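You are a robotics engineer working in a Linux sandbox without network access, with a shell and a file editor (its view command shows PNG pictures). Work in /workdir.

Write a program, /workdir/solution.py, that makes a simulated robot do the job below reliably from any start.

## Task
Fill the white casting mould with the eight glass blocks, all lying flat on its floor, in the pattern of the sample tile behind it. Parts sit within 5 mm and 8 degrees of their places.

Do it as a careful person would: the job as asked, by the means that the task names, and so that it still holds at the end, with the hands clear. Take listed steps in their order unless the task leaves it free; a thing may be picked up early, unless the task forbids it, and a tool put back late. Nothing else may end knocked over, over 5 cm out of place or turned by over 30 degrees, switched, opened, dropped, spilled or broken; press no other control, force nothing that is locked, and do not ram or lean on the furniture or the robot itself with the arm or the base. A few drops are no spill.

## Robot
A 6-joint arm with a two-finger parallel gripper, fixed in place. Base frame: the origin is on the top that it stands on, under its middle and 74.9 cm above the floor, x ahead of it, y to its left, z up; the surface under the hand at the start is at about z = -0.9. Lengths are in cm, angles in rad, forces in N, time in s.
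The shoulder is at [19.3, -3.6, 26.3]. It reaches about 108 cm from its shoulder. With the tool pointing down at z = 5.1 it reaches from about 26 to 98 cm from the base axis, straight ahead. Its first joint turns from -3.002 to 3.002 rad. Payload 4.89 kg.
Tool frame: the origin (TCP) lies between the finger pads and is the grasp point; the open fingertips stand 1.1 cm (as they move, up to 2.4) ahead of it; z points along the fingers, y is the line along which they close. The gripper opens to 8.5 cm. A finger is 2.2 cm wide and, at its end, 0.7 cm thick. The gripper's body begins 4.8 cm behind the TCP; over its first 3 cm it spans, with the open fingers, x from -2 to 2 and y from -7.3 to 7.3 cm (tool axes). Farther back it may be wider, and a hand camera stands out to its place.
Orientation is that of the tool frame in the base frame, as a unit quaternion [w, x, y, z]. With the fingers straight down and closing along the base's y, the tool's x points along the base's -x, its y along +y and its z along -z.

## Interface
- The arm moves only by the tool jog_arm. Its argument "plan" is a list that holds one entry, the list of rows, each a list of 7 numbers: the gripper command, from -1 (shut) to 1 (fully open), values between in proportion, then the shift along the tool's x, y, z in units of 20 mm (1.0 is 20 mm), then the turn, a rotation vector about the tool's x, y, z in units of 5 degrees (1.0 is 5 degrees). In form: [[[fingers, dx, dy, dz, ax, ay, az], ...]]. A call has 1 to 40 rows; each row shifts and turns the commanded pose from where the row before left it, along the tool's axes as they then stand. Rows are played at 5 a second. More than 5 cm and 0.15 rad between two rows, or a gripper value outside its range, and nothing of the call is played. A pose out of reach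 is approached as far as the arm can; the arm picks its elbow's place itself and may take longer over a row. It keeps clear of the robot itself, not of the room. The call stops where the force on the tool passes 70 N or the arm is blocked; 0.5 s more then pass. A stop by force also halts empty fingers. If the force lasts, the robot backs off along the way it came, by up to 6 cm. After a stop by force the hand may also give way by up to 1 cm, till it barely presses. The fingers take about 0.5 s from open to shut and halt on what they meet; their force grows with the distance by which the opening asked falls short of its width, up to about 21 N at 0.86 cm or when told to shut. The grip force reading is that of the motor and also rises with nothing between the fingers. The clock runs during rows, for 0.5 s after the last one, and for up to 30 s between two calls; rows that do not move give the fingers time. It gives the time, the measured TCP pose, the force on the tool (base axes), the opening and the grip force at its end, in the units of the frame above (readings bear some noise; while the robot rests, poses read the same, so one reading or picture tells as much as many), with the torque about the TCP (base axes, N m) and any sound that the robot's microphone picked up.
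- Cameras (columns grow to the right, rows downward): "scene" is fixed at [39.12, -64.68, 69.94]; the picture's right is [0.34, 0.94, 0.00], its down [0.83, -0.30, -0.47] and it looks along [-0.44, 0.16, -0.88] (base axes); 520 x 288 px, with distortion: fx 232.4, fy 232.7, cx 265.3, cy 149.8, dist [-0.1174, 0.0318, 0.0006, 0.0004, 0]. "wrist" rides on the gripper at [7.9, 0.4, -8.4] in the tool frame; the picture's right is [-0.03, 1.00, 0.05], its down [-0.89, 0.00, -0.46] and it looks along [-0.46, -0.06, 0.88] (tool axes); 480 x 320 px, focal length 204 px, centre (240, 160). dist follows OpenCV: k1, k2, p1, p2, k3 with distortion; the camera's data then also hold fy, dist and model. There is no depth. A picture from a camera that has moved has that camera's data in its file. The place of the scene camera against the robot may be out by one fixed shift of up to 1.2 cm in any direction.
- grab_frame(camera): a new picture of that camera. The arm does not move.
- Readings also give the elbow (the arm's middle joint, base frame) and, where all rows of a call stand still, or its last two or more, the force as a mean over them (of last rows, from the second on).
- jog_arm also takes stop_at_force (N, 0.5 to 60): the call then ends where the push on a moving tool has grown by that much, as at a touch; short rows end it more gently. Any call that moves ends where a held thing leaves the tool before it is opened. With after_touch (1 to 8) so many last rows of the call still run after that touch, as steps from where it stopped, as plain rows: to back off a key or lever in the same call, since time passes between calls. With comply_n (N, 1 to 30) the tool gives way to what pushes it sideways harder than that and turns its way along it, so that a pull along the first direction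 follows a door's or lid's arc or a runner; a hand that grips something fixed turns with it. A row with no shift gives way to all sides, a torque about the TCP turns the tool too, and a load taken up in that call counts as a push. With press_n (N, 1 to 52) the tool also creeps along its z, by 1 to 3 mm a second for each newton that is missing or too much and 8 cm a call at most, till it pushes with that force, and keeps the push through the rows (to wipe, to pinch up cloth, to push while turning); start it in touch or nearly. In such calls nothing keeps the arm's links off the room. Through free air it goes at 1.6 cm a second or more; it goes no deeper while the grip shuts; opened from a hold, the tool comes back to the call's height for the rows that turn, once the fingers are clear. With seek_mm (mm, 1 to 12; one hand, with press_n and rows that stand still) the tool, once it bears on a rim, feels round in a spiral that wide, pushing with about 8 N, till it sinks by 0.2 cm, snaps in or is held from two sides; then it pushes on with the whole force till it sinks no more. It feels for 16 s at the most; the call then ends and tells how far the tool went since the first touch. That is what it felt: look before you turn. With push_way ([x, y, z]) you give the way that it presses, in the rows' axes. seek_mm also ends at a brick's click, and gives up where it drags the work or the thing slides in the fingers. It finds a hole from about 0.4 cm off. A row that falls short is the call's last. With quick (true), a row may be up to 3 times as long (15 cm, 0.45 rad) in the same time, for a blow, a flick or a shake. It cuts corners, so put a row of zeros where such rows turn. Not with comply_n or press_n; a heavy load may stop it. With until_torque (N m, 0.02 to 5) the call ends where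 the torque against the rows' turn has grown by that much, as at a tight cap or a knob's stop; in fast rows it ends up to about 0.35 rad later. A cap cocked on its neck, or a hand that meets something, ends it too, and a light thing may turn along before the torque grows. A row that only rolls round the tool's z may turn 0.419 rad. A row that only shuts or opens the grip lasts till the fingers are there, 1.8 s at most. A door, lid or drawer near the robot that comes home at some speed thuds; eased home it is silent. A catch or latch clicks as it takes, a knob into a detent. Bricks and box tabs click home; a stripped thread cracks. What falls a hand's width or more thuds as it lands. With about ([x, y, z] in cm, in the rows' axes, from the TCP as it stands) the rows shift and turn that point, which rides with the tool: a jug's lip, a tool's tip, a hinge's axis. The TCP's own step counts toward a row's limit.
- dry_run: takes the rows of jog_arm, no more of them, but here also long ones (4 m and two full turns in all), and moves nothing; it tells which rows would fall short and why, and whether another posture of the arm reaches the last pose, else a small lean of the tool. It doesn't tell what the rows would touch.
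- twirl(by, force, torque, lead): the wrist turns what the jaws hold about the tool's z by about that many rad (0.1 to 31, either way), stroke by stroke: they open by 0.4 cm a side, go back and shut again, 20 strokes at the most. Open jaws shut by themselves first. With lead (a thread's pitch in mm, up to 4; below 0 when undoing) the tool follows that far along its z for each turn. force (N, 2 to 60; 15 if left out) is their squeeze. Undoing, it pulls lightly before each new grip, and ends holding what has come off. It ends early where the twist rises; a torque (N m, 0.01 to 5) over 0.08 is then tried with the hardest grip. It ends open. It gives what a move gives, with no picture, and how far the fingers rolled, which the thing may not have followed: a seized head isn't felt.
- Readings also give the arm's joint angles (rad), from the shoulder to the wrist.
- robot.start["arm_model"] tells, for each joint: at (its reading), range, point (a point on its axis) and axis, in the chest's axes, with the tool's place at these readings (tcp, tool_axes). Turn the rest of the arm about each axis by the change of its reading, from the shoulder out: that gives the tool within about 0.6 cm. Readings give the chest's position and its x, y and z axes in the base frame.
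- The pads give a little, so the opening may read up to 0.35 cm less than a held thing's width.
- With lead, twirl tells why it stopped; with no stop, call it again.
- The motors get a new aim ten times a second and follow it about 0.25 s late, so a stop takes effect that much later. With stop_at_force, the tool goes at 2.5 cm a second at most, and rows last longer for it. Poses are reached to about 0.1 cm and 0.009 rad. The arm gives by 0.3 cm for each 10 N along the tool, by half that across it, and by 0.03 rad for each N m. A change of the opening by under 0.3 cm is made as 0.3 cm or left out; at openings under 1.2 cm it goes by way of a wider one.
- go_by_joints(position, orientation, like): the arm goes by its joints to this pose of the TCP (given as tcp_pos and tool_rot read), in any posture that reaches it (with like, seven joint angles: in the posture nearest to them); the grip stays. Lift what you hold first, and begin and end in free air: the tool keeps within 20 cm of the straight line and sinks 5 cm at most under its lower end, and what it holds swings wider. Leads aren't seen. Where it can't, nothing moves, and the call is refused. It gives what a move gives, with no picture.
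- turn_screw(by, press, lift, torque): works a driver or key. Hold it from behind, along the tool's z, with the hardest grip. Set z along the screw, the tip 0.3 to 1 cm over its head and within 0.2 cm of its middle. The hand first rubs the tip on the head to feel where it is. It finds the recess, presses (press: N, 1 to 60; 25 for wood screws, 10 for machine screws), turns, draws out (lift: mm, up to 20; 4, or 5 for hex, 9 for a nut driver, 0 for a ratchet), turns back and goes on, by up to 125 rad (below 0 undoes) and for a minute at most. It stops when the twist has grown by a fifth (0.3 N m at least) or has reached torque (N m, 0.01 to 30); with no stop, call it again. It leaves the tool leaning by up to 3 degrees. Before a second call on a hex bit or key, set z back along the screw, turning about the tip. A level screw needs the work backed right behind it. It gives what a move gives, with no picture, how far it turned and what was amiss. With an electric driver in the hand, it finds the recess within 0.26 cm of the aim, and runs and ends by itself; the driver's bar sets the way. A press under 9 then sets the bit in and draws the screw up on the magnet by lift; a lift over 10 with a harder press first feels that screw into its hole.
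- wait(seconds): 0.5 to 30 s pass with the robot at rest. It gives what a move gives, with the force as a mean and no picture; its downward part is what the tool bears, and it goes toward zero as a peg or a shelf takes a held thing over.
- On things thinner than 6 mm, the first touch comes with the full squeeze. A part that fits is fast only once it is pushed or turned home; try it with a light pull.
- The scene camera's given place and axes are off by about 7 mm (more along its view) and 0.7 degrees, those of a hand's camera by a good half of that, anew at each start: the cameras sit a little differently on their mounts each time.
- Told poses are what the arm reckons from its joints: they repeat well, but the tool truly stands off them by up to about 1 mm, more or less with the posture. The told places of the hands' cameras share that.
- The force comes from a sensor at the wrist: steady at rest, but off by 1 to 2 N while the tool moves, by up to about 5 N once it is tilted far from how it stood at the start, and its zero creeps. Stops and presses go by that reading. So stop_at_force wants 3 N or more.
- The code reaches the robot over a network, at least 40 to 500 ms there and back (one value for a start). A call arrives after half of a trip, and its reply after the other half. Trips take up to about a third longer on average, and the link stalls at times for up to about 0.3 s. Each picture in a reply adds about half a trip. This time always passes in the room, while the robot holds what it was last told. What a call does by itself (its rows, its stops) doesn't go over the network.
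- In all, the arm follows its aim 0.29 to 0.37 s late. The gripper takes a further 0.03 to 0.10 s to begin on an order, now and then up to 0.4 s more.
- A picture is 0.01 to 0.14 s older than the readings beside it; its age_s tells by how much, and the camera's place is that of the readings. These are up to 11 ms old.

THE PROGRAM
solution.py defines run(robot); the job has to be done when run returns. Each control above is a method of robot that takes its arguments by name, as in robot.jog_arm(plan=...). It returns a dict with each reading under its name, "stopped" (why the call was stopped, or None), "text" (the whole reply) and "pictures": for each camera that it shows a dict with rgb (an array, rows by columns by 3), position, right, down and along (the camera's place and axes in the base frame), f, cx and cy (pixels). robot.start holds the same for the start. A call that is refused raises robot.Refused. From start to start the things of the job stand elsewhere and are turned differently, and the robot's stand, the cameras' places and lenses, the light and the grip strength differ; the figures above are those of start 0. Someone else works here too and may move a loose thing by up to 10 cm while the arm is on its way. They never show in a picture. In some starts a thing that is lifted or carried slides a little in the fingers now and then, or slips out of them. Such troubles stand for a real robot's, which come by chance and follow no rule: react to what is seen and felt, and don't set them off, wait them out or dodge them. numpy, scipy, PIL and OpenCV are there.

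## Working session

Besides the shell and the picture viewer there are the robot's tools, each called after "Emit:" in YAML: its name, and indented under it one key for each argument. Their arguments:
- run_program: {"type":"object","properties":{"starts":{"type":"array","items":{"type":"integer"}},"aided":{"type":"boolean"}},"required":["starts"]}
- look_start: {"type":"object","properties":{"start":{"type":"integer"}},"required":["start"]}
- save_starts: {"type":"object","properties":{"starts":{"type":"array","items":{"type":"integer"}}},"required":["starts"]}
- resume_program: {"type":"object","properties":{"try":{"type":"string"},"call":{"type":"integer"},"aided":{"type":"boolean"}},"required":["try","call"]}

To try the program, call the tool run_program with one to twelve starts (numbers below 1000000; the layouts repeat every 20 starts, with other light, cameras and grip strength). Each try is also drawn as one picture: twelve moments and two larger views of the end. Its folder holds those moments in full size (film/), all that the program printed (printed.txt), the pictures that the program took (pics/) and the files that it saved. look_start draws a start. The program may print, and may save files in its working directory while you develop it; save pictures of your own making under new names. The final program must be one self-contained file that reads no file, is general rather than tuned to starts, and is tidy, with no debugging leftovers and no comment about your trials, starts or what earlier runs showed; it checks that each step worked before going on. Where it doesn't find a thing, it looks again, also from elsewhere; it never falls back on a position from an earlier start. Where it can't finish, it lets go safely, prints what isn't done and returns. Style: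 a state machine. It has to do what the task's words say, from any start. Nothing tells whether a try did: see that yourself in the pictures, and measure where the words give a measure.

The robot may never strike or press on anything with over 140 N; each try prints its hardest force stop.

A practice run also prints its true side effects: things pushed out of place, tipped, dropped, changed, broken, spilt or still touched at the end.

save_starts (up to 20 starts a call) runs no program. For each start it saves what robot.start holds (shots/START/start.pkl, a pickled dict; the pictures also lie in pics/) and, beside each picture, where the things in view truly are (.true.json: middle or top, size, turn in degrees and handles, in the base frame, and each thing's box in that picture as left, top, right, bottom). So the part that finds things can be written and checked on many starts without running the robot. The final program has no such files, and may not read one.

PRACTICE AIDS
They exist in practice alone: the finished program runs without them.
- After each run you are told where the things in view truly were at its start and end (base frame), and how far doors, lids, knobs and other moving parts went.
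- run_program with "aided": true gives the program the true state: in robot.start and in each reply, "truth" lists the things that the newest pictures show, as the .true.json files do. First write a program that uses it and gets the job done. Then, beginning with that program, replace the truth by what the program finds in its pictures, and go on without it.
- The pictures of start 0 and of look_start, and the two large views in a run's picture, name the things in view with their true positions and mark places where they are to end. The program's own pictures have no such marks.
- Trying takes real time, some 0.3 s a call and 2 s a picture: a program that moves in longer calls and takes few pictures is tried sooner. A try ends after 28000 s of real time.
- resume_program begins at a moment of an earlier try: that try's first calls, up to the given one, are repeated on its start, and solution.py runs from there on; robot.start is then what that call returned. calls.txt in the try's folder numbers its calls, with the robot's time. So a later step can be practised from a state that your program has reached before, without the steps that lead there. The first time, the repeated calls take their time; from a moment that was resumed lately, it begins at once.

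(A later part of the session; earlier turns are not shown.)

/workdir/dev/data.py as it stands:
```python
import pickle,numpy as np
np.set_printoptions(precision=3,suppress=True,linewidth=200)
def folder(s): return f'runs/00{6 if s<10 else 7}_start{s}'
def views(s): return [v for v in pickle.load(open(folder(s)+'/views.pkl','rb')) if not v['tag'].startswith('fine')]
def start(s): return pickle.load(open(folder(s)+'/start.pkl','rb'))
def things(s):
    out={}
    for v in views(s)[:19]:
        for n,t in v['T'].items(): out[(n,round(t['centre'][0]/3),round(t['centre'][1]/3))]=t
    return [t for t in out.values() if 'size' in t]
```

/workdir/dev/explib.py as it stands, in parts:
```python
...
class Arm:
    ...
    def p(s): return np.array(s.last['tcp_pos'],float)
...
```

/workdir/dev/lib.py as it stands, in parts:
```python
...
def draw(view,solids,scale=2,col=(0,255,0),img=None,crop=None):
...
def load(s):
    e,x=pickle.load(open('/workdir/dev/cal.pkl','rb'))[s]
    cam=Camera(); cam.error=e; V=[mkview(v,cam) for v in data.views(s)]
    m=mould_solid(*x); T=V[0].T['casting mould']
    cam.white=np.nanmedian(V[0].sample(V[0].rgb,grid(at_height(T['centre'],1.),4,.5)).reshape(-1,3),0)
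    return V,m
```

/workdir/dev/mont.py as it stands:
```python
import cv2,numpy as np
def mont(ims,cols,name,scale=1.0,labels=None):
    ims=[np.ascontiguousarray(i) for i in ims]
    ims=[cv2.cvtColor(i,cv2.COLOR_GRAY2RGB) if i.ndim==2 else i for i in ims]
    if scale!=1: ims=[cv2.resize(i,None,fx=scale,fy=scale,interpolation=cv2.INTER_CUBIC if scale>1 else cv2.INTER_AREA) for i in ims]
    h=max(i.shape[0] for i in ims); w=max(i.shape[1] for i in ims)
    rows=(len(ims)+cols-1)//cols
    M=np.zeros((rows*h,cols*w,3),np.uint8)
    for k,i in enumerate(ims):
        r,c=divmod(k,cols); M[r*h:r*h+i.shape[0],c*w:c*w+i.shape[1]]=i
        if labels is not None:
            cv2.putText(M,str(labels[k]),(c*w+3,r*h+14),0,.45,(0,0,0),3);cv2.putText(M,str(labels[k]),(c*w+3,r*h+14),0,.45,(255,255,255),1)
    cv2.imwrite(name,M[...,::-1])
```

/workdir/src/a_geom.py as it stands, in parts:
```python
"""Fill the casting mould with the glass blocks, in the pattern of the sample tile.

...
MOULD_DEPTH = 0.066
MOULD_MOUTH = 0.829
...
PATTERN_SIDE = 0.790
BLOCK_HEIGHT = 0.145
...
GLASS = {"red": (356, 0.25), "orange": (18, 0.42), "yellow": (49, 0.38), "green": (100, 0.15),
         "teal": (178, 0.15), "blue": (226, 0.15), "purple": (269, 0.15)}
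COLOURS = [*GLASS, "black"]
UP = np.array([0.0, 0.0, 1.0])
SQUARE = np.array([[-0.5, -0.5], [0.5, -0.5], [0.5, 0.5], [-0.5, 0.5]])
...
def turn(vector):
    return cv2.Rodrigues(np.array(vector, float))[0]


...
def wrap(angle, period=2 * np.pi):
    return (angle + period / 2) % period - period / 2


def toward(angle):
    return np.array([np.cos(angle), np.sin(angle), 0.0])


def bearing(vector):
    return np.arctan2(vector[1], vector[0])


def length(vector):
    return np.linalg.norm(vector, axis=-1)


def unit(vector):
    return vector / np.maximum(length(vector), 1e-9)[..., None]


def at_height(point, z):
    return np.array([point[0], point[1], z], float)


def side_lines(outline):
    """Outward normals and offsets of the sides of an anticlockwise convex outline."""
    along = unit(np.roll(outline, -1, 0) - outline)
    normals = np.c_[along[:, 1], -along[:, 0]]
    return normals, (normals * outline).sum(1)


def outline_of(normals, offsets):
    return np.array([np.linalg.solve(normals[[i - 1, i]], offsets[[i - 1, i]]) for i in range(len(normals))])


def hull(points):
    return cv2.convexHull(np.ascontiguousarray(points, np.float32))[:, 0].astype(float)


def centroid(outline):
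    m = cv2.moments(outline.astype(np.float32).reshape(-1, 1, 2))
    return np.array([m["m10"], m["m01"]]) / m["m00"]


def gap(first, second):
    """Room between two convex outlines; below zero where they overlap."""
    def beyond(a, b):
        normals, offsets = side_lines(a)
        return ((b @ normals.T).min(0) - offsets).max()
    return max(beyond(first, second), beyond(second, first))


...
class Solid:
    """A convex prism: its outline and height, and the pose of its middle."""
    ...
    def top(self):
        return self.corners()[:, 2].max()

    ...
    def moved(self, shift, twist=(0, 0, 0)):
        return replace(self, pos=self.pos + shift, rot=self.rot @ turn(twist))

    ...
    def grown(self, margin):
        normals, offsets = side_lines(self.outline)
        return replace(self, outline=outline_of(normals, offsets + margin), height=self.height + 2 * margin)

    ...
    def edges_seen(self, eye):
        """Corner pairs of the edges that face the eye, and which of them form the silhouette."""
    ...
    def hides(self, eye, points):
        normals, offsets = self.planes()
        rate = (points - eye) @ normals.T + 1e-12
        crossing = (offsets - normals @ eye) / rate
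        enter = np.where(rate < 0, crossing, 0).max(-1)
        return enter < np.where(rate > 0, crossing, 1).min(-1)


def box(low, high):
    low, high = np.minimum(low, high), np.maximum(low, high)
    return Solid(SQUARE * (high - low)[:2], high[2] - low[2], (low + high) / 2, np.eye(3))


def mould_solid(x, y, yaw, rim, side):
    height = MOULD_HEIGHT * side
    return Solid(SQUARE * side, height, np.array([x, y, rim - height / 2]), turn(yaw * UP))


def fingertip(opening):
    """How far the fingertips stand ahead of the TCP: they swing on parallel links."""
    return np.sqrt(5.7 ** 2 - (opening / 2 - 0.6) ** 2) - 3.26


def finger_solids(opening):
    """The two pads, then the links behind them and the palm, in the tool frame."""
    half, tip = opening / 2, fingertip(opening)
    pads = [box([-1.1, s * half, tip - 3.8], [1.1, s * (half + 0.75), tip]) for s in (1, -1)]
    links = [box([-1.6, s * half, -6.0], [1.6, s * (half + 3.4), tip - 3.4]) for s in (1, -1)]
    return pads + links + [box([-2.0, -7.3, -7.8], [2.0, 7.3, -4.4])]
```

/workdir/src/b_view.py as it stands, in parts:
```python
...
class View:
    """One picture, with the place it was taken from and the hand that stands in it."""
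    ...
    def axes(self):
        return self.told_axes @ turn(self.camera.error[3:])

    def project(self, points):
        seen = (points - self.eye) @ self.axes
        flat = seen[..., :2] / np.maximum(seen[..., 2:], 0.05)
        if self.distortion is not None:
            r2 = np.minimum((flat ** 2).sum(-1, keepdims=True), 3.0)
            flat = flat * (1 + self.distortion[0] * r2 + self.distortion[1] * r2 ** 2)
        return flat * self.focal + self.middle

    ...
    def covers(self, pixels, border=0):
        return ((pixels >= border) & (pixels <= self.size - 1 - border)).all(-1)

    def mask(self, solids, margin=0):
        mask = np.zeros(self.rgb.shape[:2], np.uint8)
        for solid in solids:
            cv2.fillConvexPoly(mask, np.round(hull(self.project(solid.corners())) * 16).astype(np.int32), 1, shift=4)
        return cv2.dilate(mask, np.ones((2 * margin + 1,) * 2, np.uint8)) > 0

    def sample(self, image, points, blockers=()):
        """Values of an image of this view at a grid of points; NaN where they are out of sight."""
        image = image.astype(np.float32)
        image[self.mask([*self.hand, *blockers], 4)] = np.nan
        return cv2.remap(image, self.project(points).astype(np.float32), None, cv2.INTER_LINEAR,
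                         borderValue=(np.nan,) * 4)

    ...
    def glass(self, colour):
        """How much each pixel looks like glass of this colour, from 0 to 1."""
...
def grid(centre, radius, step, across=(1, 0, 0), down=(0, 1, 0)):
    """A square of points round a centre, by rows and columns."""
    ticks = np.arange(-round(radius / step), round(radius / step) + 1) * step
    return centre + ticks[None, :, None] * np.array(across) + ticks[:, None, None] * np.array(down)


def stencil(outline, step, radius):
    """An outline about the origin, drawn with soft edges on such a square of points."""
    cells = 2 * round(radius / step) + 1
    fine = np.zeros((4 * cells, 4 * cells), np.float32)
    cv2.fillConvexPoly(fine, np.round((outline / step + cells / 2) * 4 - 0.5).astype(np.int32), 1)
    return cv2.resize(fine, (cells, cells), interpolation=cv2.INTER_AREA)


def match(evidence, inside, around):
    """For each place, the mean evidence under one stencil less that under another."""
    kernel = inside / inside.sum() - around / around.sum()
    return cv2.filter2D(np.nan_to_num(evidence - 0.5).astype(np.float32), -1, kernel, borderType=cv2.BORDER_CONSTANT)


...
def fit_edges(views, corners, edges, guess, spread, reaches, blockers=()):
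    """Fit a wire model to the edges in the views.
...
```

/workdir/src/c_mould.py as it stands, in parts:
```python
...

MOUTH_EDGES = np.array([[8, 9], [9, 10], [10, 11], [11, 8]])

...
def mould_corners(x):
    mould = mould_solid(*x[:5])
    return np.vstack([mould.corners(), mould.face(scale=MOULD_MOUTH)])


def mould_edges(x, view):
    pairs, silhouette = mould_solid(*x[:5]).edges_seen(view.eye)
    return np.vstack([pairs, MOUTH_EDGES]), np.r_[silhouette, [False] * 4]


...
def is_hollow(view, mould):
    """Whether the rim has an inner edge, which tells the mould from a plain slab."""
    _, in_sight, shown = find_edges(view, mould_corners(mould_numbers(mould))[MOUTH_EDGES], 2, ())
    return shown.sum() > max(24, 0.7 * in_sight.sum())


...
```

View /workdir/v/a.png

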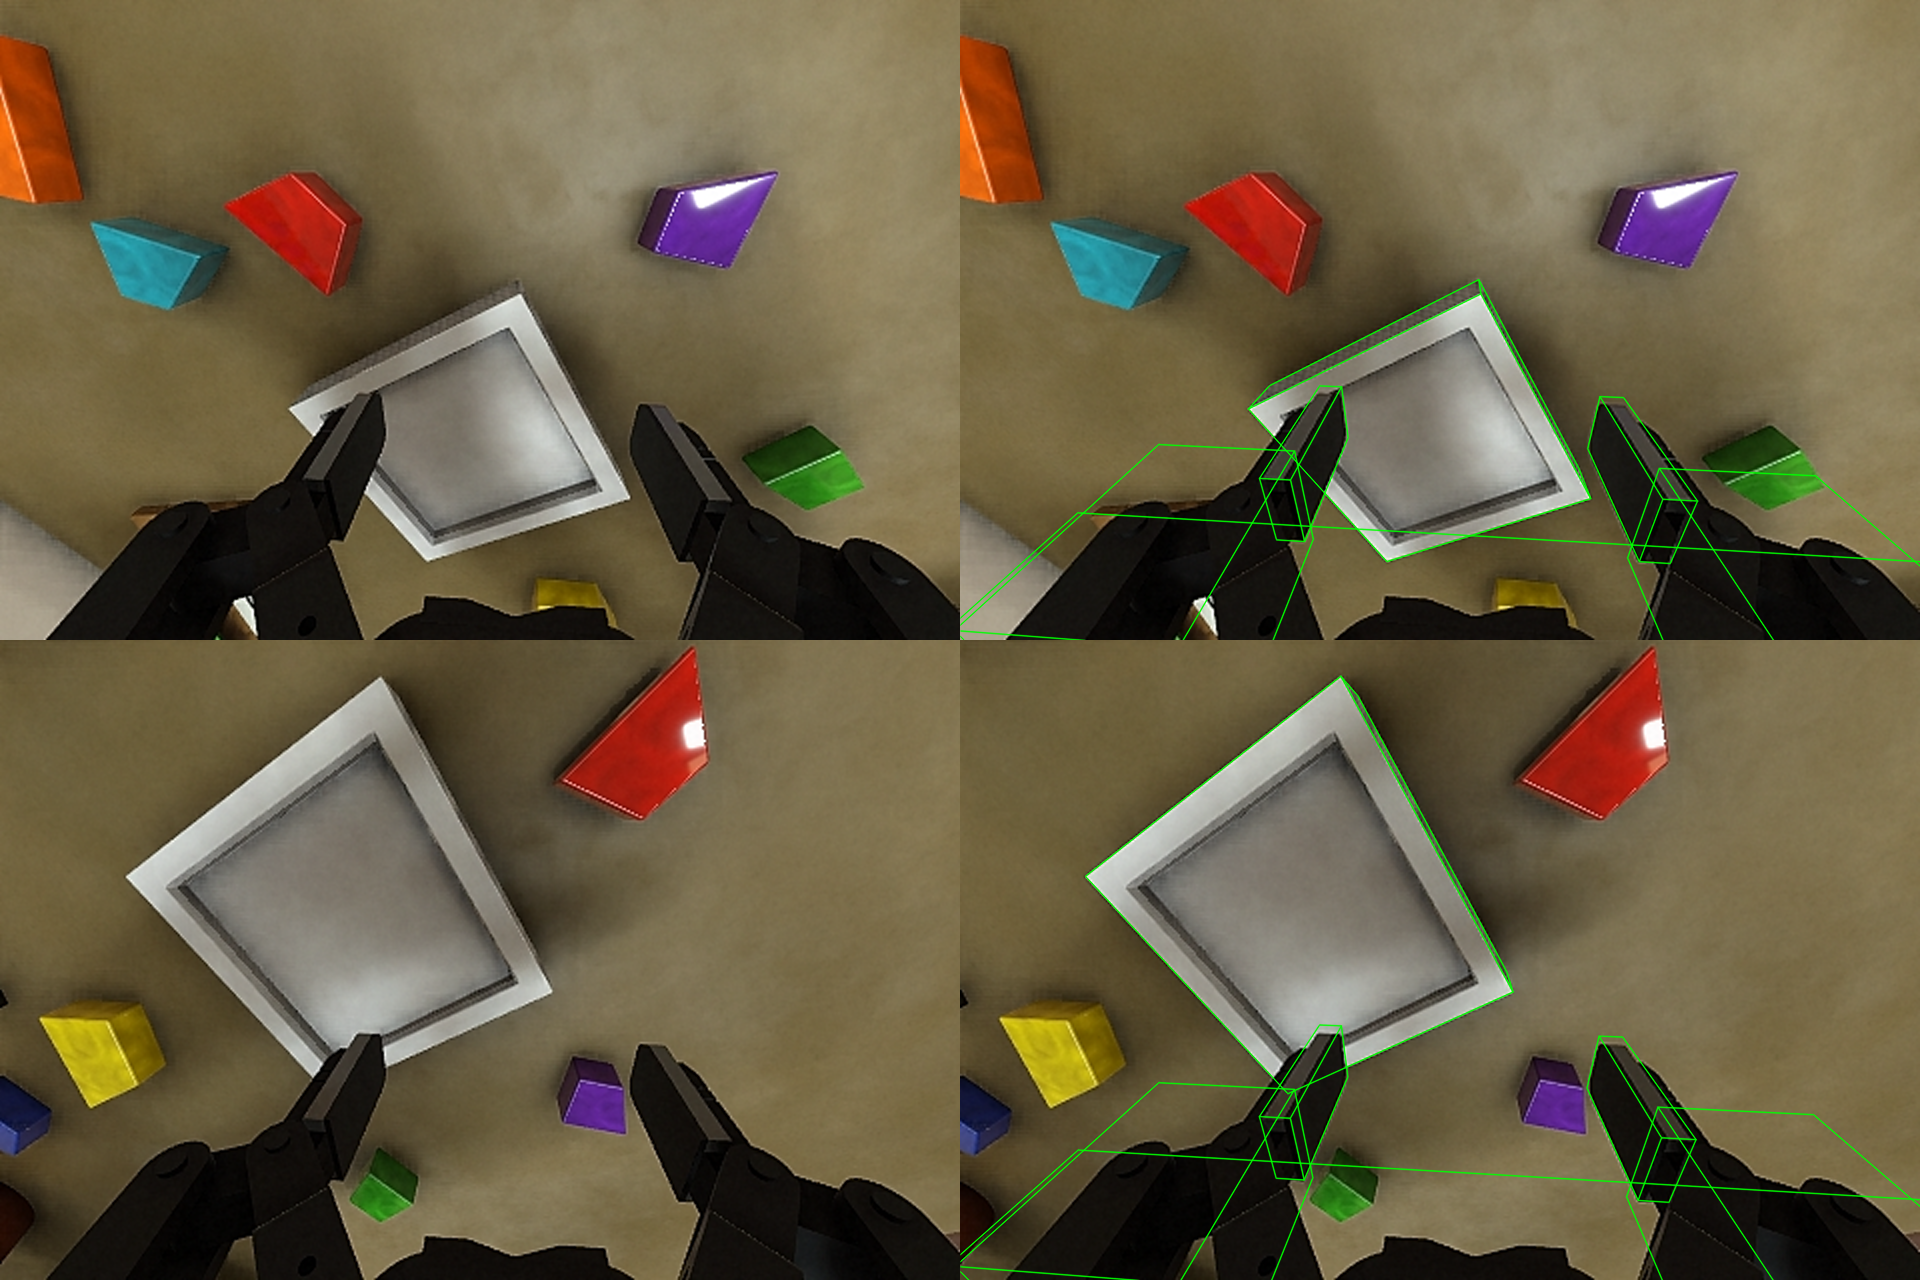

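```bash
cd /workdir; python - <<'EOF'
s=open('src/a_geom.py').read()
i=s.index('def finger_solids')
s=s[:i]+'''def finger_solids(opening):
    """The fingers in the tool frame: the two pads, their backs, their links and the palm."""
    half, tip = opening / 2, fingertip(opening)
    parts = [(1.1, 0.7, tip - 3.8, tip), (0.7, 1.4, tip - 3.8, tip - 1.0), (1.4, 2.8, -6.0, tip - 4.0)]
    fingers = [box([-wide, sign * half, back], [wide, sign * (half + thick), front])
               for wide, thick, back, front in parts for sign in (1, -1)]
    return fingers + [box([-2.0, -7.3, -7.8], [2.0, 7.3, -5.8])]

'''
open('src/a_geom.py','w').write(s)
s=open('src/c_mould.py').read()
s=s.replace('''MOUTH_EDGES = np.array([[8, 9], [9, 10], [10, 11], [11, 8]])''','''RING = np.array([[0, 1], [1, 2], [2, 3], [3, 0]])''')
s=s.replace('''np.vstack([mould.corners(), mould.face(scale=MOULD_MOUTH)])''','''np.vstack([mould.face(), mould.face(scale=MOULD_MOUTH)])''')
s=s.replace('''    pairs, silhouette = mould_solid(*x[:5]).edges_seen(view.eye)
    return np.vstack([pairs, MOUTH_EDGES]), np.r_[silhouette, [False] * 4]''','''    return np.vstack([RING, RING + 4]), np.arange(8) < 4''')
s=s.replace('[MOUTH_EDGES]','[RING + 4]')
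open('src/c_mould.py','w').write(s)
EOF
cat > src/d_tile.py <<'EOF'

# ---------------------------------------------------------------- the sample tile

def spot_tile(view):
    """The middle pixel of each colour, in a patch that holds them all and is in full sight."""
    labels = np.stack([view.glass(colour) for colour in GLASS]) > 0.5
    hidden = view.mask(view.hand, 3)
    hidden[[0, -1]] = hidden[:, [0, -1]] = True
    count, patches = cv2.connectedComponents(cv2.dilate(labels.any(0).astype(np.uint8), np.ones((5, 5), np.uint8)))
    areas = np.array([np.bincount(patches[label], minlength=count) for label in labels]).min(0)
    if areas.max() < 20:
        return None
    cells = [largest_part(label & (patches == areas.argmax())) for label in labels]
    if any((cell & hidden).any() for cell in cells):
        return None
    return np.array([np.argwhere(cell).mean(0)[::-1] for cell in cells])


def largest_part(mask):
    _, parts = cv2.connectedComponents(mask.astype(np.uint8), connectivity=4)
    return mask & (parts == np.bincount(parts[mask], minlength=1).argmax())


def triangulate(views, pixels):
    rays = np.array([view.rays(pixel) for view, pixel in zip(views, pixels)])
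    across = np.eye(3) - rays[:, :, None] * rays[:, None]
    return np.linalg.lstsq(across.sum(0), sum(a @ view.eye for a, view in zip(across, views)), rcond=None)[0]


def outline_edges(x, view):
    return RING, np.ones(4, bool)


def locate_tile(views, side):
    """The tile's face as a flat solid, x to its right and y up it; None unless two views agree on it."""
    sightings = [(view, pixels) for view in views if (pixels := spot_tile(view)) is not None]
    if len(sightings) < 2:
        return None
    views, pixels = zip(*sightings)
    cells = np.array([triangulate(views, pixel) for pixel in np.swapaxes(pixels, 0, 1)])
    normal = np.linalg.svd(cells - cells.mean(0))[2][2]
    normal *= np.sign(normal @ (views[0].eye - cells.mean(0)))
    right = unit(np.cross(UP, normal))
    rot = np.column_stack([right, np.cross(normal, right), normal])
    points = grid(cells.mean(0), side, 0.15, *rot.T[:2])
    evidence = np.mean([view.sample(np.max([view.glass(c) for c in COLOURS], 0), points) for view in views], 0)
    inner, face, beyond = (stencil(SQUARE * (side + extra), 0.15, 0.7 * side) for extra in (-3, 0, 3))
    score = match(evidence, face - inner, beyond - face)
    rough = Solid(SQUARE * side, 0.0, points.reshape(-1, 3)[score.argmax()], rot)

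    def tile(x):
        return replace(rough.moved(x[:3], x[3:6]), outline=SQUARE * x[6])

    x, support = fit_edges(views, lambda x: tile(x).face(), outline_edges, [0] * 6 + [side],
                           [1] * 3 + [0.1] * 3 + [0.5], (5, 3, 2, 1.5))
    return tile(x) if support.min() > 0.6 else None


def four_corners(mask):
    outline = hull(np.argwhere(mask)[:, ::-1]).astype(np.float32)
    for tolerance in range(2, 40):
        simple = cv2.approxPolyDP(outline, tolerance, True)[:, 0]
        if len(simple) <= 4:
            return simple.astype(int) if len(simple) == 4 else None
    return None


def squared_up(outline):
    """A cell with its nearly level or upright sides made so, and those at the tile's rim put on it."""
    normals, _ = side_lines(outline)
    straight = np.abs(normals).max(1) > np.cos(np.radians(6))
    normals[straight] = np.round(normals[straight])
    offsets = (normals * (outline + np.roll(outline, -1, 0)) / 2).sum(1)
    offsets[straight & (offsets > 0.46)] = 0.5
    return outline_of(normals, offsets)


def read_pattern(views, tile):
    """The four-sided cell of each colour on a tile of side 1, or None if they don't fill it."""
    points = grid(tile.pos, 0.49 * tile.side, 0.06, *tile.rot.T[:2])
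    likeness = np.array([np.nansum([view.sample(view.glass(c), points) for view in views], 0) for c in COLOURS])
    cores = np.array([largest_part(ndimage.binary_opening(like > len(views) / 3, iterations=4)) for like in likeness])
    if not cores.any((1, 2)).all():
        return None
    owner = np.argmin([ndimage.distance_transform_edt(~core) for core in cores], 0)
    pattern = {}
    for index, colour in enumerate(COLOURS):
        corners = four_corners(owner == index)
        if corners is None:
            return None
        rough = (points[corners[:, 1], corners[:, 0]] - tile.pos) @ tile.rot[:, :2]
        x, _ = fit_edges(views, lambda x: tile.pos + x.reshape(4, 2) @ tile.rot[:, :2].T, outline_edges,
                         rough.ravel(), [0.5] * 8, (4, 2.5, 2))
        pattern[colour] = squared_up(x.reshape(4, 2) / tile.side)
    area = sum(cv2.contourArea(cell.astype(np.float32)) for cell in pattern.values())
    overlap = -min(gap(*pair) for pair in combinations(pattern.values(), 2))
    return pattern if abs(area - 1) < 0.02 and overlap < 0.012 else None

EOF
python dev/t_mould.py | cut -d'|' -f2,3 | sed 's/\[[^]]*\]//g' | paste - -
cat > dev/t_tile.py <<'EOF'
from lib import *
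pats={}
for s in range(20):
    V,m=load(s); t0=time.time()
    n=sum(spot_tile(v) is not None for v in V[:17])
    S=[v for v in V if v.tag.startswith('sample')]
    tile=locate_tile(S,m.side*PATTERN_SIDE)
    if tile is None: print(s,n,'no tile',[spot_tile(v) is not None for v in S]); continue
    pat=read_pattern(S,tile); B=S[0].T['sample board']; k=m.side/15.2
    f=toward(np.radians(B['yaw']+90)); d=tile.pos-B['centre']
    print(s,n,'side',round(tile.side/k,2),'tilt',round(np.degrees(tile.tilt),1),'yaw',round(wrap(np.degrees(tile.yaw)-B['yaw'],360),1),np.array([d@f,np.cross(f,d)[2],tile.pos[2]-m.bottom])/k,np.array(B['size'])/k,pat is not None,round(time.time()-t0,1))
    if pat: pats[s]=pat
pickle.dump(pats,open('dev/pats.pkl','wb'))
for c in COLOURS:
    A=np.array([sorted((p[c]*12+6).tolist(),key=lambda q:(round(q[1]/4),q[0])) for p in pats.values()])
    print(c,np.median(A,0).ravel(),np.abs(A-np.median(A,0)).max(0).ravel())
EOF
python dev/t_tile.py
```

```text
 dz 0.13 14.08   1.0 |  -0.03 -0.4   1.0 t 0.9 0.8	 dz 0.02 15.27   1.0 |  -0.06 -0.5   1.0 t 0.9 0.8
 dz -0.05 14.23   1.0 |  0.02 -0.4   1.0 t 0.9 0.8	 dz 0.06 16.42   1.0 |  0.01 0.2   1.0 t 0.9 0.8
 dz -0.06 14.54   1.0 |  0.02 -0.4   1.0 t 0.9 0.8	 dz -0.04 14.94   1.0 |  -0.05 -0.4   1.0 t 0.9 0.8
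 dz -0.27 15.8   1.0 |  -0.02 0.4   1.0 t 0.9 0.8	 dz -0.24 14.13   1.0 |  0.03 0.1   1.0 t 0.9 0.9
 dz -0.01 15.82   1.0 |  -0.02 0.2   1.0 t 0.9 0.9	 dz 0.07 16.23   1.0 |  0.04 -0.4   1.0 t 0.9 0.8
 dz 0.05 14.04   1.0 |  0.03 0.1   1.0 t 0.9 0.8	 dz -0.02 14.32   1.0 |  0.01 0.0   1.0 t 0.9 0.8
 dz -0.3 15.07   1.0 |  -0.05 -0.5   1.0 t 0.9 0.8	 dz 0.05 14.56   1.0 |  0.01 0.4   1.0 t 0.9 0.8
 dz -0.09 14.63   1.0 |  -0.01 -0.1   1.0 t 0.9 0.8	 dz -0.04 14.37   1.0 |  0.03 0.3   1.0 t 0.9 0.9
 dz 0.06 14.65   1.0 |  -0.03 -0.2   1.0 t 0.9 0.8	 dz -0.39 15.21   1.0 |  0.01 -0.3   1.0 t 0.9 0.8
 dz 0.02 15.7   1.0 |  -0.04 -0.2   1.0 t 0.8 0.8	 dz 0.11 14.79   1.0 |  -0.01 0.1   1.0 t 0.8 0.8
0 1 no tile [False, False]
1 4 side 11.55 tilt 47.9 yaw -0.3 [-1.43  0.05 12.47] [16.06 13.07 17.16] True 0.9
2 3 side 11.16 tilt 72.5 yaw 113.6 [1.21 0.12 8.91] [16.03 13.04 17.1 ] False 0.6
3 3 side 11.53 tilt 49.1 yaw -0.4 [-1.46 -0.03 12.5 ] [16.02 12.97 17.13] True 0.9
4 5 no tile [True, True]
5 3 no tile [False, False]
6 5 side 10.96 tilt 73.0 yaw 110.5 [-1.69 -0.62  9.61] [15.99 13.   17.14] False 0.6
7 4 side 11.56 tilt 49.7 yaw -0.1 [-1.44 -0.01 12.49] [16.02 13.01 17.1 ] True 0.8
8 4 side 11.67 tilt 46.3 yaw 0.3 [-1.31 -0.05 12.4 ] [15.99 13.   17.14] True 0.8
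9 2 side 11.82 tilt 53.4 yaw 0.1 [-0.92 -0.02 11.91] [16.01 13.01 17.13] True 0.8
10 6 side 12.6 tilt 56.5 yaw -12.0 [-0.45  0.25 11.14] [16.04 13.   17.12] False 0.8
11 2 side 11.53 tilt 47.9 yaw -0.1 [-1.43  0.02 12.54] [16.04 13.06 17.21] True 0.8
12 4 side 11.5 tilt 48.0 yaw 0.4 [-1.5   0.07 12.63] [16.06 13.03 17.17] True 0.8
13 3 no tile [True, True]
14 2 side 11.6 tilt 49.0 yaw -0.6 [-1.26  0.01 12.39] [16.05 13.02 17.19] True 0.8
15 4 side 11.46 tilt 49.7 yaw 0.4 [-1.57 -0.02 12.75] [16.02 13.05 17.18] True 0.8
16 2 no tile [True, True]
17 2 side 12.38 tilt 56.5 yaw -12.5 [-0.74  0.39 11.54] [15.99 12.99 17.19] False 0.9
18 7 no tile [True, True]
19 5 side 11.55 tilt 48.9 yaw -0.4 [-1.4  -0.04 12.49] [16.03 13.05 17.16] True 0.8
red [ 4.42  8.13  7.57  8.13  2.75 12.    9.22 12.  ] [0.04 0.07 0.08 0.07 0.16 0.   0.06 0.  ]
orange [0.   3.74 7.04 3.74 0.   8.1  4.64 8.1 ] [0.   0.1  0.1  0.1  0.   0.1  0.04 0.1 ]
yellow [ 7.03  3.77 12.    3.77  4.63  8.12 12.    8.12] [0.07 0.08 0.   0.08 0.04 0.1  0.   0.1 ]
green [ 8.48  0.   12.    0.    7.32  3.76 12.    3.76] [0.17 0.   0.   0.   0.1  0.08 0.   0.08]
teal [3.08 0.   8.49 0.   4.82 3.75 7.32 3.75] [0.06 0.   0.15 0.   0.09 0.08 0.1  0.08]
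blue [0.   0.   3.07 0.   0.   3.73 4.82 3.73] [0.   0.   0.06 0.   0.   0.11 0.05 0.11]
purple [ 0.    8.1   4.45  8.1   0.   12.    2.76 12.  ] [0.   0.1  0.06 0.1  0.   0.   0.18 0.  ]
black [ 7.57  8.15 12.    8.15  9.22 12.   12.   12.  ] [0.05 0.07 0.   0.07 0.06 0.   0.   0.  ]
```

```bash
cd /workdir; cat > dev/t_tile.py <<'EOF'
from lib import *
pats={};ims=[]
for s in range(20):
    V,m=load(s); t0=time.time()
    n=sum(spot_tile(v) is not None for v in V[:17])
    S=[v for v in V if v.tag.startswith('sample')]
    tile=locate_tile(V[:19],m.side*PATTERN_SIDE)
    if tile is None: print(s,n,'no tile',[spot_tile(v) is not None for v in S]); ims.append(cv2.resize(S[1].rgb.astype(np.uint8),(360,240))); continue
    pat=read_pattern(S,tile); B=S[0].T['sample board']; k=m.side/15.2
    f=toward(np.radians(B['yaw']+90)); d=tile.pos-B['centre']
    print(s,n,'side',round(tile.side/k,2),'tilt',round(np.degrees(tile.tilt),1),'yaw',round(wrap(np.degrees(tile.yaw)-B['yaw'],360),1),np.array([d@f,np.cross(f,d)[2],tile.pos[2]-m.bottom])/k,np.array(B['size'])/k,pat is not None,round(time.time()-t0,1))
    if pat: pats[s]=pat
    ims.append(np.nan_to_num(S[1].sample(S[1].rgb,grid(tile.pos,9,.05,*tile.rot.T[:2]))).astype(np.uint8)[::-1])
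pickle.dump(pats,open('dev/pats.pkl','wb'))
for c in COLOURS:
    A=np.array([sorted((p[c]*12+6).tolist(),key=lambda q:(round(q[1]/4),q[0])) for p in pats.values()])
    print(c,np.median(A,0).ravel(),np.abs(A-np.median(A,0)).max(0).ravel())
mont(ims,5,'v/a.png',1,range(20))
EOF
python dev/t_tile.py
```

```text
0 1 no tile [False, False]
1 4 side 11.99 tilt 55.2 yaw -0.1 [-0.69  0.03 11.67] [16.06 13.07 17.16] True 1.4
2 3 side 11.97 tilt 55.7 yaw -0.1 [-0.69  0.02 11.71] [16.03 13.04 17.1 ] True 1.3
3 3 side 11.98 tilt 54.5 yaw 0.4 [-0.66 -0.05 11.73] [16.02 12.97 17.13] True 1.3
4 5 side 11.98 tilt 54.8 yaw -0.2 [-0.71  0.01 11.68] [16.02 12.98 17.17] True 1.3
5 3 side 12.7 tilt 52.8 yaw -2.7 [-0.45  0.35 11.32] [16.07 13.02 17.19] True 1.2
6 5 side 11.99 tilt 54.8 yaw 0.0 [-0.71  0.02 11.65] [15.99 13.   17.14] True 1.4
7 4 side 11.98 tilt 55.4 yaw 0.3 [-0.71  0.02 11.63] [16.02 13.01 17.1 ] True 1.4
8 4 side 11.99 tilt 55.1 yaw -0.3 [-0.75 -0.03 11.69] [15.99 13.   17.14] True 1.3
9 2 side 12.0 tilt 54.5 yaw -0.2 [-0.61  0.01 11.66] [16.01 13.01 17.13] True 1.3
10 6 side 11.97 tilt 54.7 yaw 0.2 [-0.72 -0.06 11.7 ] [16.04 13.   17.12] True 1.4
11 2 side 11.95 tilt 55.3 yaw -0.4 [-0.71  0.02 11.69] [16.04 13.06 17.21] True 1.2
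12 4 side 11.97 tilt 55.0 yaw 0.4 [-0.67  0.05 11.77] [16.06 13.03 17.17] True 1.2
13 3 side 12.29 tilt 55.2 yaw -5.3 [-0.26  0.12 11.23] [16.03 12.99 17.18] True 1.3
14 2 side 11.95 tilt 54.8 yaw -0.8 [-0.7   0.04 11.73] [16.05 13.02 17.19] True 1.2
15 4 side 11.97 tilt 55.0 yaw 0.5 [-0.61 -0.01 11.78] [16.02 13.05 17.18] True 1.3
16 2 no tile [True, True]
17 2 side 11.97 tilt 54.9 yaw -0.6 [-0.66  0.07 11.71] [15.99 12.99 17.19] True 1.2
18 7 side 11.98 tilt 55.2 yaw -0.4 [-0.67 -0.07 11.69] [16.02 13.01 17.18] True 1.4
19 5 side 11.96 tilt 54.8 yaw -0.1 [-0.7  -0.02 11.75] [16.03 13.05 17.16] True 1.3
red [ 4.43  8.21  7.57  8.21  2.81 12.    9.15 12.  ] [0.36 0.08 0.16 0.08 0.19 0.   0.27 0.  ]
orange [0.   3.82 7.02 3.82 0.   8.19 4.64 8.19] [0.   0.26 0.15 0.26 0.   0.07 0.24 0.07]
yellow [ 7.02  3.83 12.    3.83  4.62  8.21 12.    8.21] [0.19 0.18 0.   0.18 0.31 0.09 0.   0.09]
green [ 8.49  0.   12.    0.    7.29  3.83 12.    3.83] [0.26 0.16 0.   0.53 0.13 0.18 0.   0.18]
teal [3.04 0.   8.49 0.   4.84 3.82 7.29 3.82] [0.06 0.   0.21 0.   0.25 0.27 0.11 0.27]
blue [0.   0.   3.04 0.   0.   3.81 4.85 3.81] [0.   0.   0.06 0.   0.   0.26 0.24 0.26]
purple [ 0.    8.19  4.44  8.19  0.   12.    2.81 12.  ] [0.   0.08 0.29 0.08 0.   0.   0.21 0.  ]
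black [ 7.58  8.21 12.    8.21  9.15 12.   12.   12.  ] [0.14 0.09 0.   0.09 0.27 0.   0.   0.  ]
```

View /workdir/v/a.png

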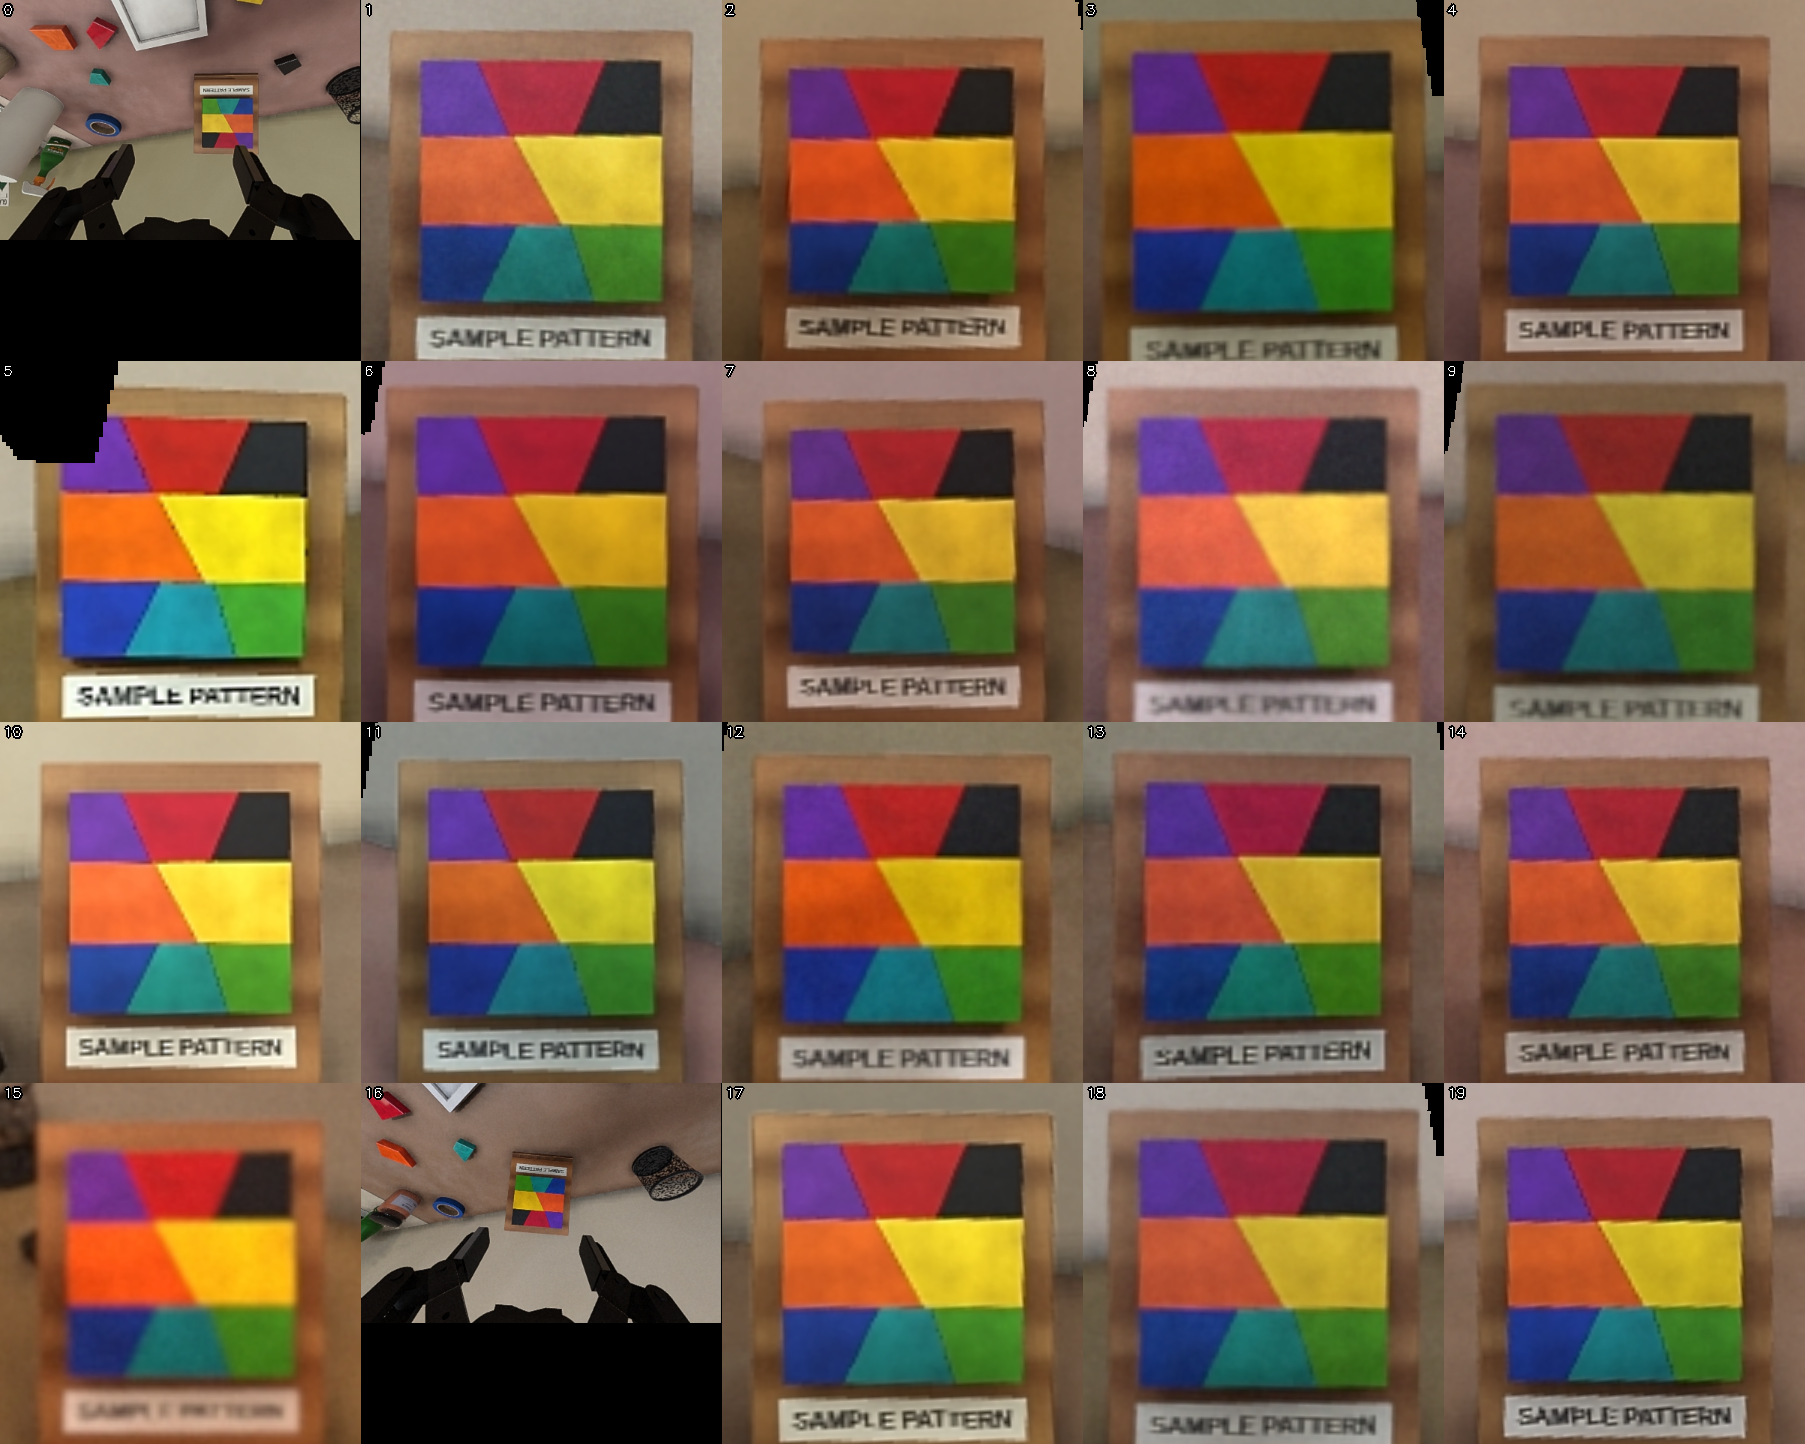

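```bash
cd /workdir; cat > src/e_block.py <<'EOF'

# ---------------------------------------------------------------- the blocks

def block_homes(pattern, mould):
    """Each block where it belongs, in the mould's frame. Its parallel sides run along its own x."""
    homes = {}
    height = BLOCK_HEIGHT * mould.side
    for colour, cell in pattern.items():
        normals, offsets = side_lines(cell * PATTERN_SIDE * mould.side)
        outline = outline_of(normals, offsets - BLOCK_PLAY)
        across = normals[(normals * np.roll(normals, 2, 0)).sum(1).argmin()]
        rot = turn(wrap(bearing(across) - np.pi / 2, np.pi) * UP)
        middle = at_height(centroid(outline), mould.height / 2 - MOULD_DEPTH * mould.side + height / 2)
        homes[colour] = Solid((outline - middle[:2]) @ rot[:2, :2], height, middle, rot)
    return homes


def block_evidence(view, colour):
    """Like View.glass, but a glaring spot might be any block's glossy top."""
    glare = (view.rgb > np.minimum(1.05 * view.camera.white, 245)).all(2).astype(np.float32)
    return np.maximum(view.glass(colour), 0.6 * cv2.dilate(glare, np.ones((3, 3), np.uint8)))


def likeness(views, colour, block, blockers):
    """How well the block's silhouette is filled with its colour and is not surrounded by it, up to 1."""
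    scores, weights = [], []
    for view in views:
        free = ~view.mask([*view.hand, *blockers], 3)
        inside = view.mask([block])
        around = view.mask([block.grown(0.6)], 2) & ~view.mask([block], 2) & free
        if (inside & free).sum() > 30 and around.any():
            evidence = block_evidence(view, colour)
            scores.append(evidence[inside & free].mean() - (evidence[around] > 0.7).mean())
            weights.append((inside & free).sum())
    return np.average(scores, weights=weights) if scores else 0.0


def fit_block(views, block, spread, reaches, blockers):
    """Fit a block's pose to the edges; spread is for its shift along, then its turn about, its own axes."""
    def posed(x):
        return block.moved(block.rot @ x[:3], x[3:])

    x, support = fit_edges(views, lambda x: posed(x).corners(), lambda x, view: posed(x).edges_seen(view.eye),
                           np.zeros(6), spread, reaches, blockers)
    return posed(x), support.max()


def find_flat_block(views, colour, home, centre, radius, blockers):
    """The block, if it lies the right way up within a radius of a point on the surface under it."""
    step = 0.2
    points = grid(centre, radius + 5, step)
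    layers = []
    for view in views:
        evidence = block_evidence(view, colour)
        layers.append(np.fmin(*(view.sample(evidence, points + z * UP, blockers) for z in (0.1, home.height))))
    footprints = (np.nansum(layers, 0) + 0.05) / (np.isfinite(layers).sum(0) + 0.1)
    core, disc = (stencil(SQUARE * side, step, 5) for side in (3, 9))
    blobs = match(footprints, core, disc - core)
    peaks = np.argwhere((blobs == ndimage.maximum_filter(blobs, 25)) & (blobs > 0.2))
    found = []
    for row, column in sorted(peaks, key=lambda peak: -blobs[tuple(peak)])[:3]:
        window = np.s_[max(row - 35, 0):row + 36, max(column - 35, 0):column + 36]
        trials = []
        for yaw in np.radians(np.arange(0, 360, 5)):
            block = replace(home, pos=np.zeros(3), rot=turn(yaw * UP))
            inside, wider = (stencil(shape.face()[:, :2], step, 5.6) for shape in (block, block.grown(0.6)))
            score = match(footprints[window], inside, wider - inside)
            spot = points[window].reshape(-1, 3)[score.argmax()]
            trials.append((score.max(), block.moved(spot + home.height / 2 * UP)))
        scores = np.array([score for score, _ in trials])
        crests = (scores == ndimage.maximum_filter1d(scores, 7, mode="wrap")) & (scores > max(0.3, scores.max() - 0.15))
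        for index in np.flatnonzero(crests):
            block = trials[index][1]
            near = nearest_views(views, block.pos)
            block, support = fit_block(near, block, [0.3, 0.3, 0, 0, 0, 0.1], (5, 3, 2), blockers)
            found.append((support, likeness(near, colour, block, blockers), block))
    return max(found, key=lambda f: f[0] + f[1], default=(0, 0, None))


def nearest_views(views, point):
    def remoteness(view):
        hidden = not view.covers(view.project(point), 20) or any(s.grown(0.8).hides(view.eye, point) for s in view.hand)
        return length(view.eye - point) + 100 * hidden
    return sorted(views, key=remoteness)[:3]

EOF
sed -i 's/^MOULD_SIDES = .*/&\nBLOCK_PLAY = 0.05/' src/a_geom.py
cat >> dev/lib.py <<'EOF'
TRUEPAT={c:np.array(p)/12-.5 for c,p in dict(blue=[(0,0),(3,0),(4.8,3.8),(0,3.8)],teal=[(3,0),(8.6,0),(7.4,3.8),(4.8,3.8)],green=[(8.6,0),(12,0),(12,3.8),(7.4,3.8)],orange=[(0,3.8),(7,3.8),(4.6,8.2),(0,8.2)],yellow=[(7,3.8),(12,3.8),(12,8.2),(4.6,8.2)],purple=[(0,8.2),(4.4,8.2),(2.8,12),(0,12)],red=[(4.4,8.2),(7.6,8.2),(9.2,12),(2.8,12)],black=[(7.6,8.2),(12,8.2),(12,12),(9.2,12)]).items()}
def bboxc(b): return b.pos+b.rot[:,:2]@((b.outline.min(0)+b.outline.max(0))/2)
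EOF
cat > dev/t_block.py <<'EOF'
from lib import *
E=[];E2=[];ims=[];lab=[]
for s in range(int(sys.argv[1]),20,int(sys.argv[2])):
    V,m=load(s); H=block_homes(TRUEPAT,m); t0=time.time()
    S=V[2:17:2]; m0=m.moved(at_height(np.array(V[0].T['casting mould']['centre'])-m.pos,0))
    for c in COLOURS:
        sup,lk,b=find_flat_block(S,c,H[c],at_height(m.pos,m.bottom),45,[])
        T=V[16].T[c+' glass block']
        e=[*(bboxc(b)-T['centre'])[:2],wrap(np.degrees(b.yaw)-T['yaw'],360),sup,lk]; E.append(e)
        if length(np.array(e[:2]))>.3 or abs(e[2])>4 or sup<.8 or lk<.6: print('survey',s,c,np.array(e))
    t1=time.time()
    for v in V[-6:]:
      for c in COLOURS:
        T=v.T[c+' glass block']; tb=replace(H[c],pos=np.array(T['centre']),rot=turn(np.radians(T['yaw'])*UP))
        if not v.covers(v.project(tb.corners()),2).all() or (v.mask([tb])&v.mask(v.hand)).any() or length(v.eye-tb.pos)>28: continue
        sup,lk,b=find_flat_block([v],c,H[c],at_height(tb.pos+[1,1,0],m.bottom),10,[])
        if b is None: print('none',s,c); continue
        e=[*(bboxc(b)-T['centre'])[:2],wrap(np.degrees(b.yaw)-T['yaw'],360),sup,lk]; E2.append(e)
        if length(np.array(e[:2]))>.22 or abs(e[2])>2 or sup<.8 or lk<.6: print('close',s,c,np.array(e)); ims.append(draw(v,[b],3,crop=300)); lab.append(f'{s} {c} {sup:.2f} {lk:.2f}')
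print(t1-t0)
for e in (E,E2): print(len(e),np.percentile(np.abs(e),[1,50,95],axis=0))
if ims: mont(ims[:24],6,'v/a.png',1,lab)
EOF
python dev/t_block.py 0 1
```

```text
survey 0 purple [0.1  0.06 0.08 1.   0.54]
survey 0 black [0.01 0.07 0.6  1.   0.58]
close 0 purple [ 0.01  0.06 -1.32  0.83  0.53]
close 0 purple [-0.97  0.27 -0.12  0.49  0.62]
survey 1 purple [ 0.01  0.09 -0.77  1.    0.54]
none 1 purple
survey 2 yellow [  -0.72    0.94 -179.74    0.72    0.88]
survey 2 purple [ 0.    0.   -0.17  1.    0.52]
survey 2 black [ 0.06  0.05 -0.3   1.    0.56]
close 2 purple [ 0.04 -0.04 -0.28  0.74  0.62]
close 2 yellow [-0.02 -0.06  0.16  0.67  0.96]
close 2 purple [ 0.   -0.07  1.67  0.83  0.57]
close 3 red [0.09 0.01 0.75 0.8  0.77]
close 3 green [  0.62   0.03 -89.26   0.67   0.83]
close 3 red [ 0.08 -0.04  0.9   0.8   0.82]
close 4 yellow [-0.11 -0.03  0.77  0.73  0.88]
close 4 blue [-0.01  0.01 -2.18  0.62  0.73]
close 4 red [-0.11  0.06  0.47  0.76  0.65]
survey 5 red [0.   0.08 0.35 1.   0.59]
close 5 purple [ 0.18  0.07 -0.96  0.61  0.58]
close 5 red [ 0.09  0.06 -0.54  0.79  0.61]
close 5 purple [ 0.48 -0.05 90.73  0.7   0.63]
close 5 purple [ 0.04 -0.04  0.17  0.69  0.71]
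close 5 green [ 0.05 -0.08 -0.38  0.71  0.86]
close 5 teal [ 0.04  0.03 -2.05  0.84  0.81]
close 5 red [ 0.07  0.13 -1.65  0.68  0.65]
close 5 red [ 0.02  0.1  -0.85  0.72  0.65]
close 6 black [ 0.01  0.03 -4.53  0.67  0.84]
survey 7 orange [-0.02  0.05 -0.37  0.78  0.76]
survey 7 teal [-0.1   0.05  0.78  0.91  0.58]
close 7 purple [-0.02 -0.07  1.01  0.75  0.57]
close 7 purple [ 0.05 -0.04 -0.42  0.84  0.56]
close 7 purple [-0.08 -0.05 -0.09  0.72  0.54]
close 7 orange [ 0.04  0.02 -0.96  0.72  0.8 ]
close 7 purple [-0.01 -0.01  0.11  1.    0.57]
survey 8 red [-0.08 -0.07 -1.09  0.77  0.75]
close 8 yellow [ 0.02 -0.01 -1.82  0.76  0.87]
survey 9 teal [-0.01  0.01  0.09  1.    0.53]
survey 9 purple [0.05 0.11 0.64 1.   0.45]
close 9 green [ 0.1   0.1  -0.82  0.61  0.67]
close 9 green [0.02 0.08 1.77 0.76 0.72]
close 9 purple [-1.19 -2.06  0.24  0.61  0.61]
survey 10 blue [-0.06 -0.02 -0.68  1.    0.55]
survey 10 purple [-0.08 -0.01 -0.57  0.98  0.57]
close 10 yellow [-0.04  0.09 -0.3   0.69  0.96]
close 11 red [-0.05  0.   -0.6   0.72  0.8 ]
close 11 purple [-0.03  0.02  0.31  0.72  0.65]
close 12 purple [ 0.03  0.08 -0.53  0.72  0.61]
close 12 teal [ 0.08 -0.01  2.11  0.85  0.79]
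close 12 purple [-0.04  0.    1.06  0.82  0.57]
none 13 purple
close 13 purple [0.03 0.04 1.26 0.76 0.65]
survey 14 teal [-0.04  0.01 -0.66  0.99  0.59]
close 14 red [ 0.05  0.06 -0.54  0.71  0.86]
close 14 green [0.04 0.05 2.14 0.73 0.83]
survey 15 yellow [ 0.11 -0.07 -0.07  0.76  0.99]
survey 15 teal [0.1  0.05 0.1  1.   0.56]
survey 15 purple [0.11 0.04 0.11 1.   0.5 ]
survey 15 black [0.13 0.03 0.14 1.   0.35]
close 15 yellow [ 0.08 -0.   -1.11  0.78  0.93]
close 15 purple [-1.15 -1.39 -0.49  0.63  0.59]
close 15 purple [ 0.08  0.01 -0.68  0.79  0.59]
close 16 purple [-0.01 -0.   -2.19  0.76  0.74]
survey 17 teal [-0.03  0.11  0.45  0.98  0.59]
survey 17 blue [-0.08  0.18 -0.5   0.98  0.54]
close 17 green [ 0.1   0.21 -0.22  0.92  0.85]
close 17 black [0.15 0.12 0.39 0.77 0.64]
close 17 yellow [ 0.09  0.2  -0.54  0.77  0.98]
close 17 purple [-0.07  0.08 -1.02  0.82  0.59]
close 18 green [ 0.07 -0.04 -1.48  0.76  0.82]
close 18 green [ 0.06 -0.02  2.18  0.77  0.78]
close 18 yellow [-0.11 -0.01 -0.73  0.78  0.85]
none 18 purple
close 19 yellow [ 0.06 -0.02 -0.1   0.77  0.98]
close 19 black [-0.08 -0.07 -0.09  0.67  0.72]
4.7447288036346436
160 [[0.   0.   0.01 0.77 0.48]
 [0.05 0.05 0.33 1.   0.73]
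 [0.12 0.15 0.9  1.   0.97]]
98 [[0.   0.   0.06 0.6  0.54]
 [0.05 0.05 0.72 0.83 0.79]
 [0.23 0.18 2.18 0.98 0.95]]
```

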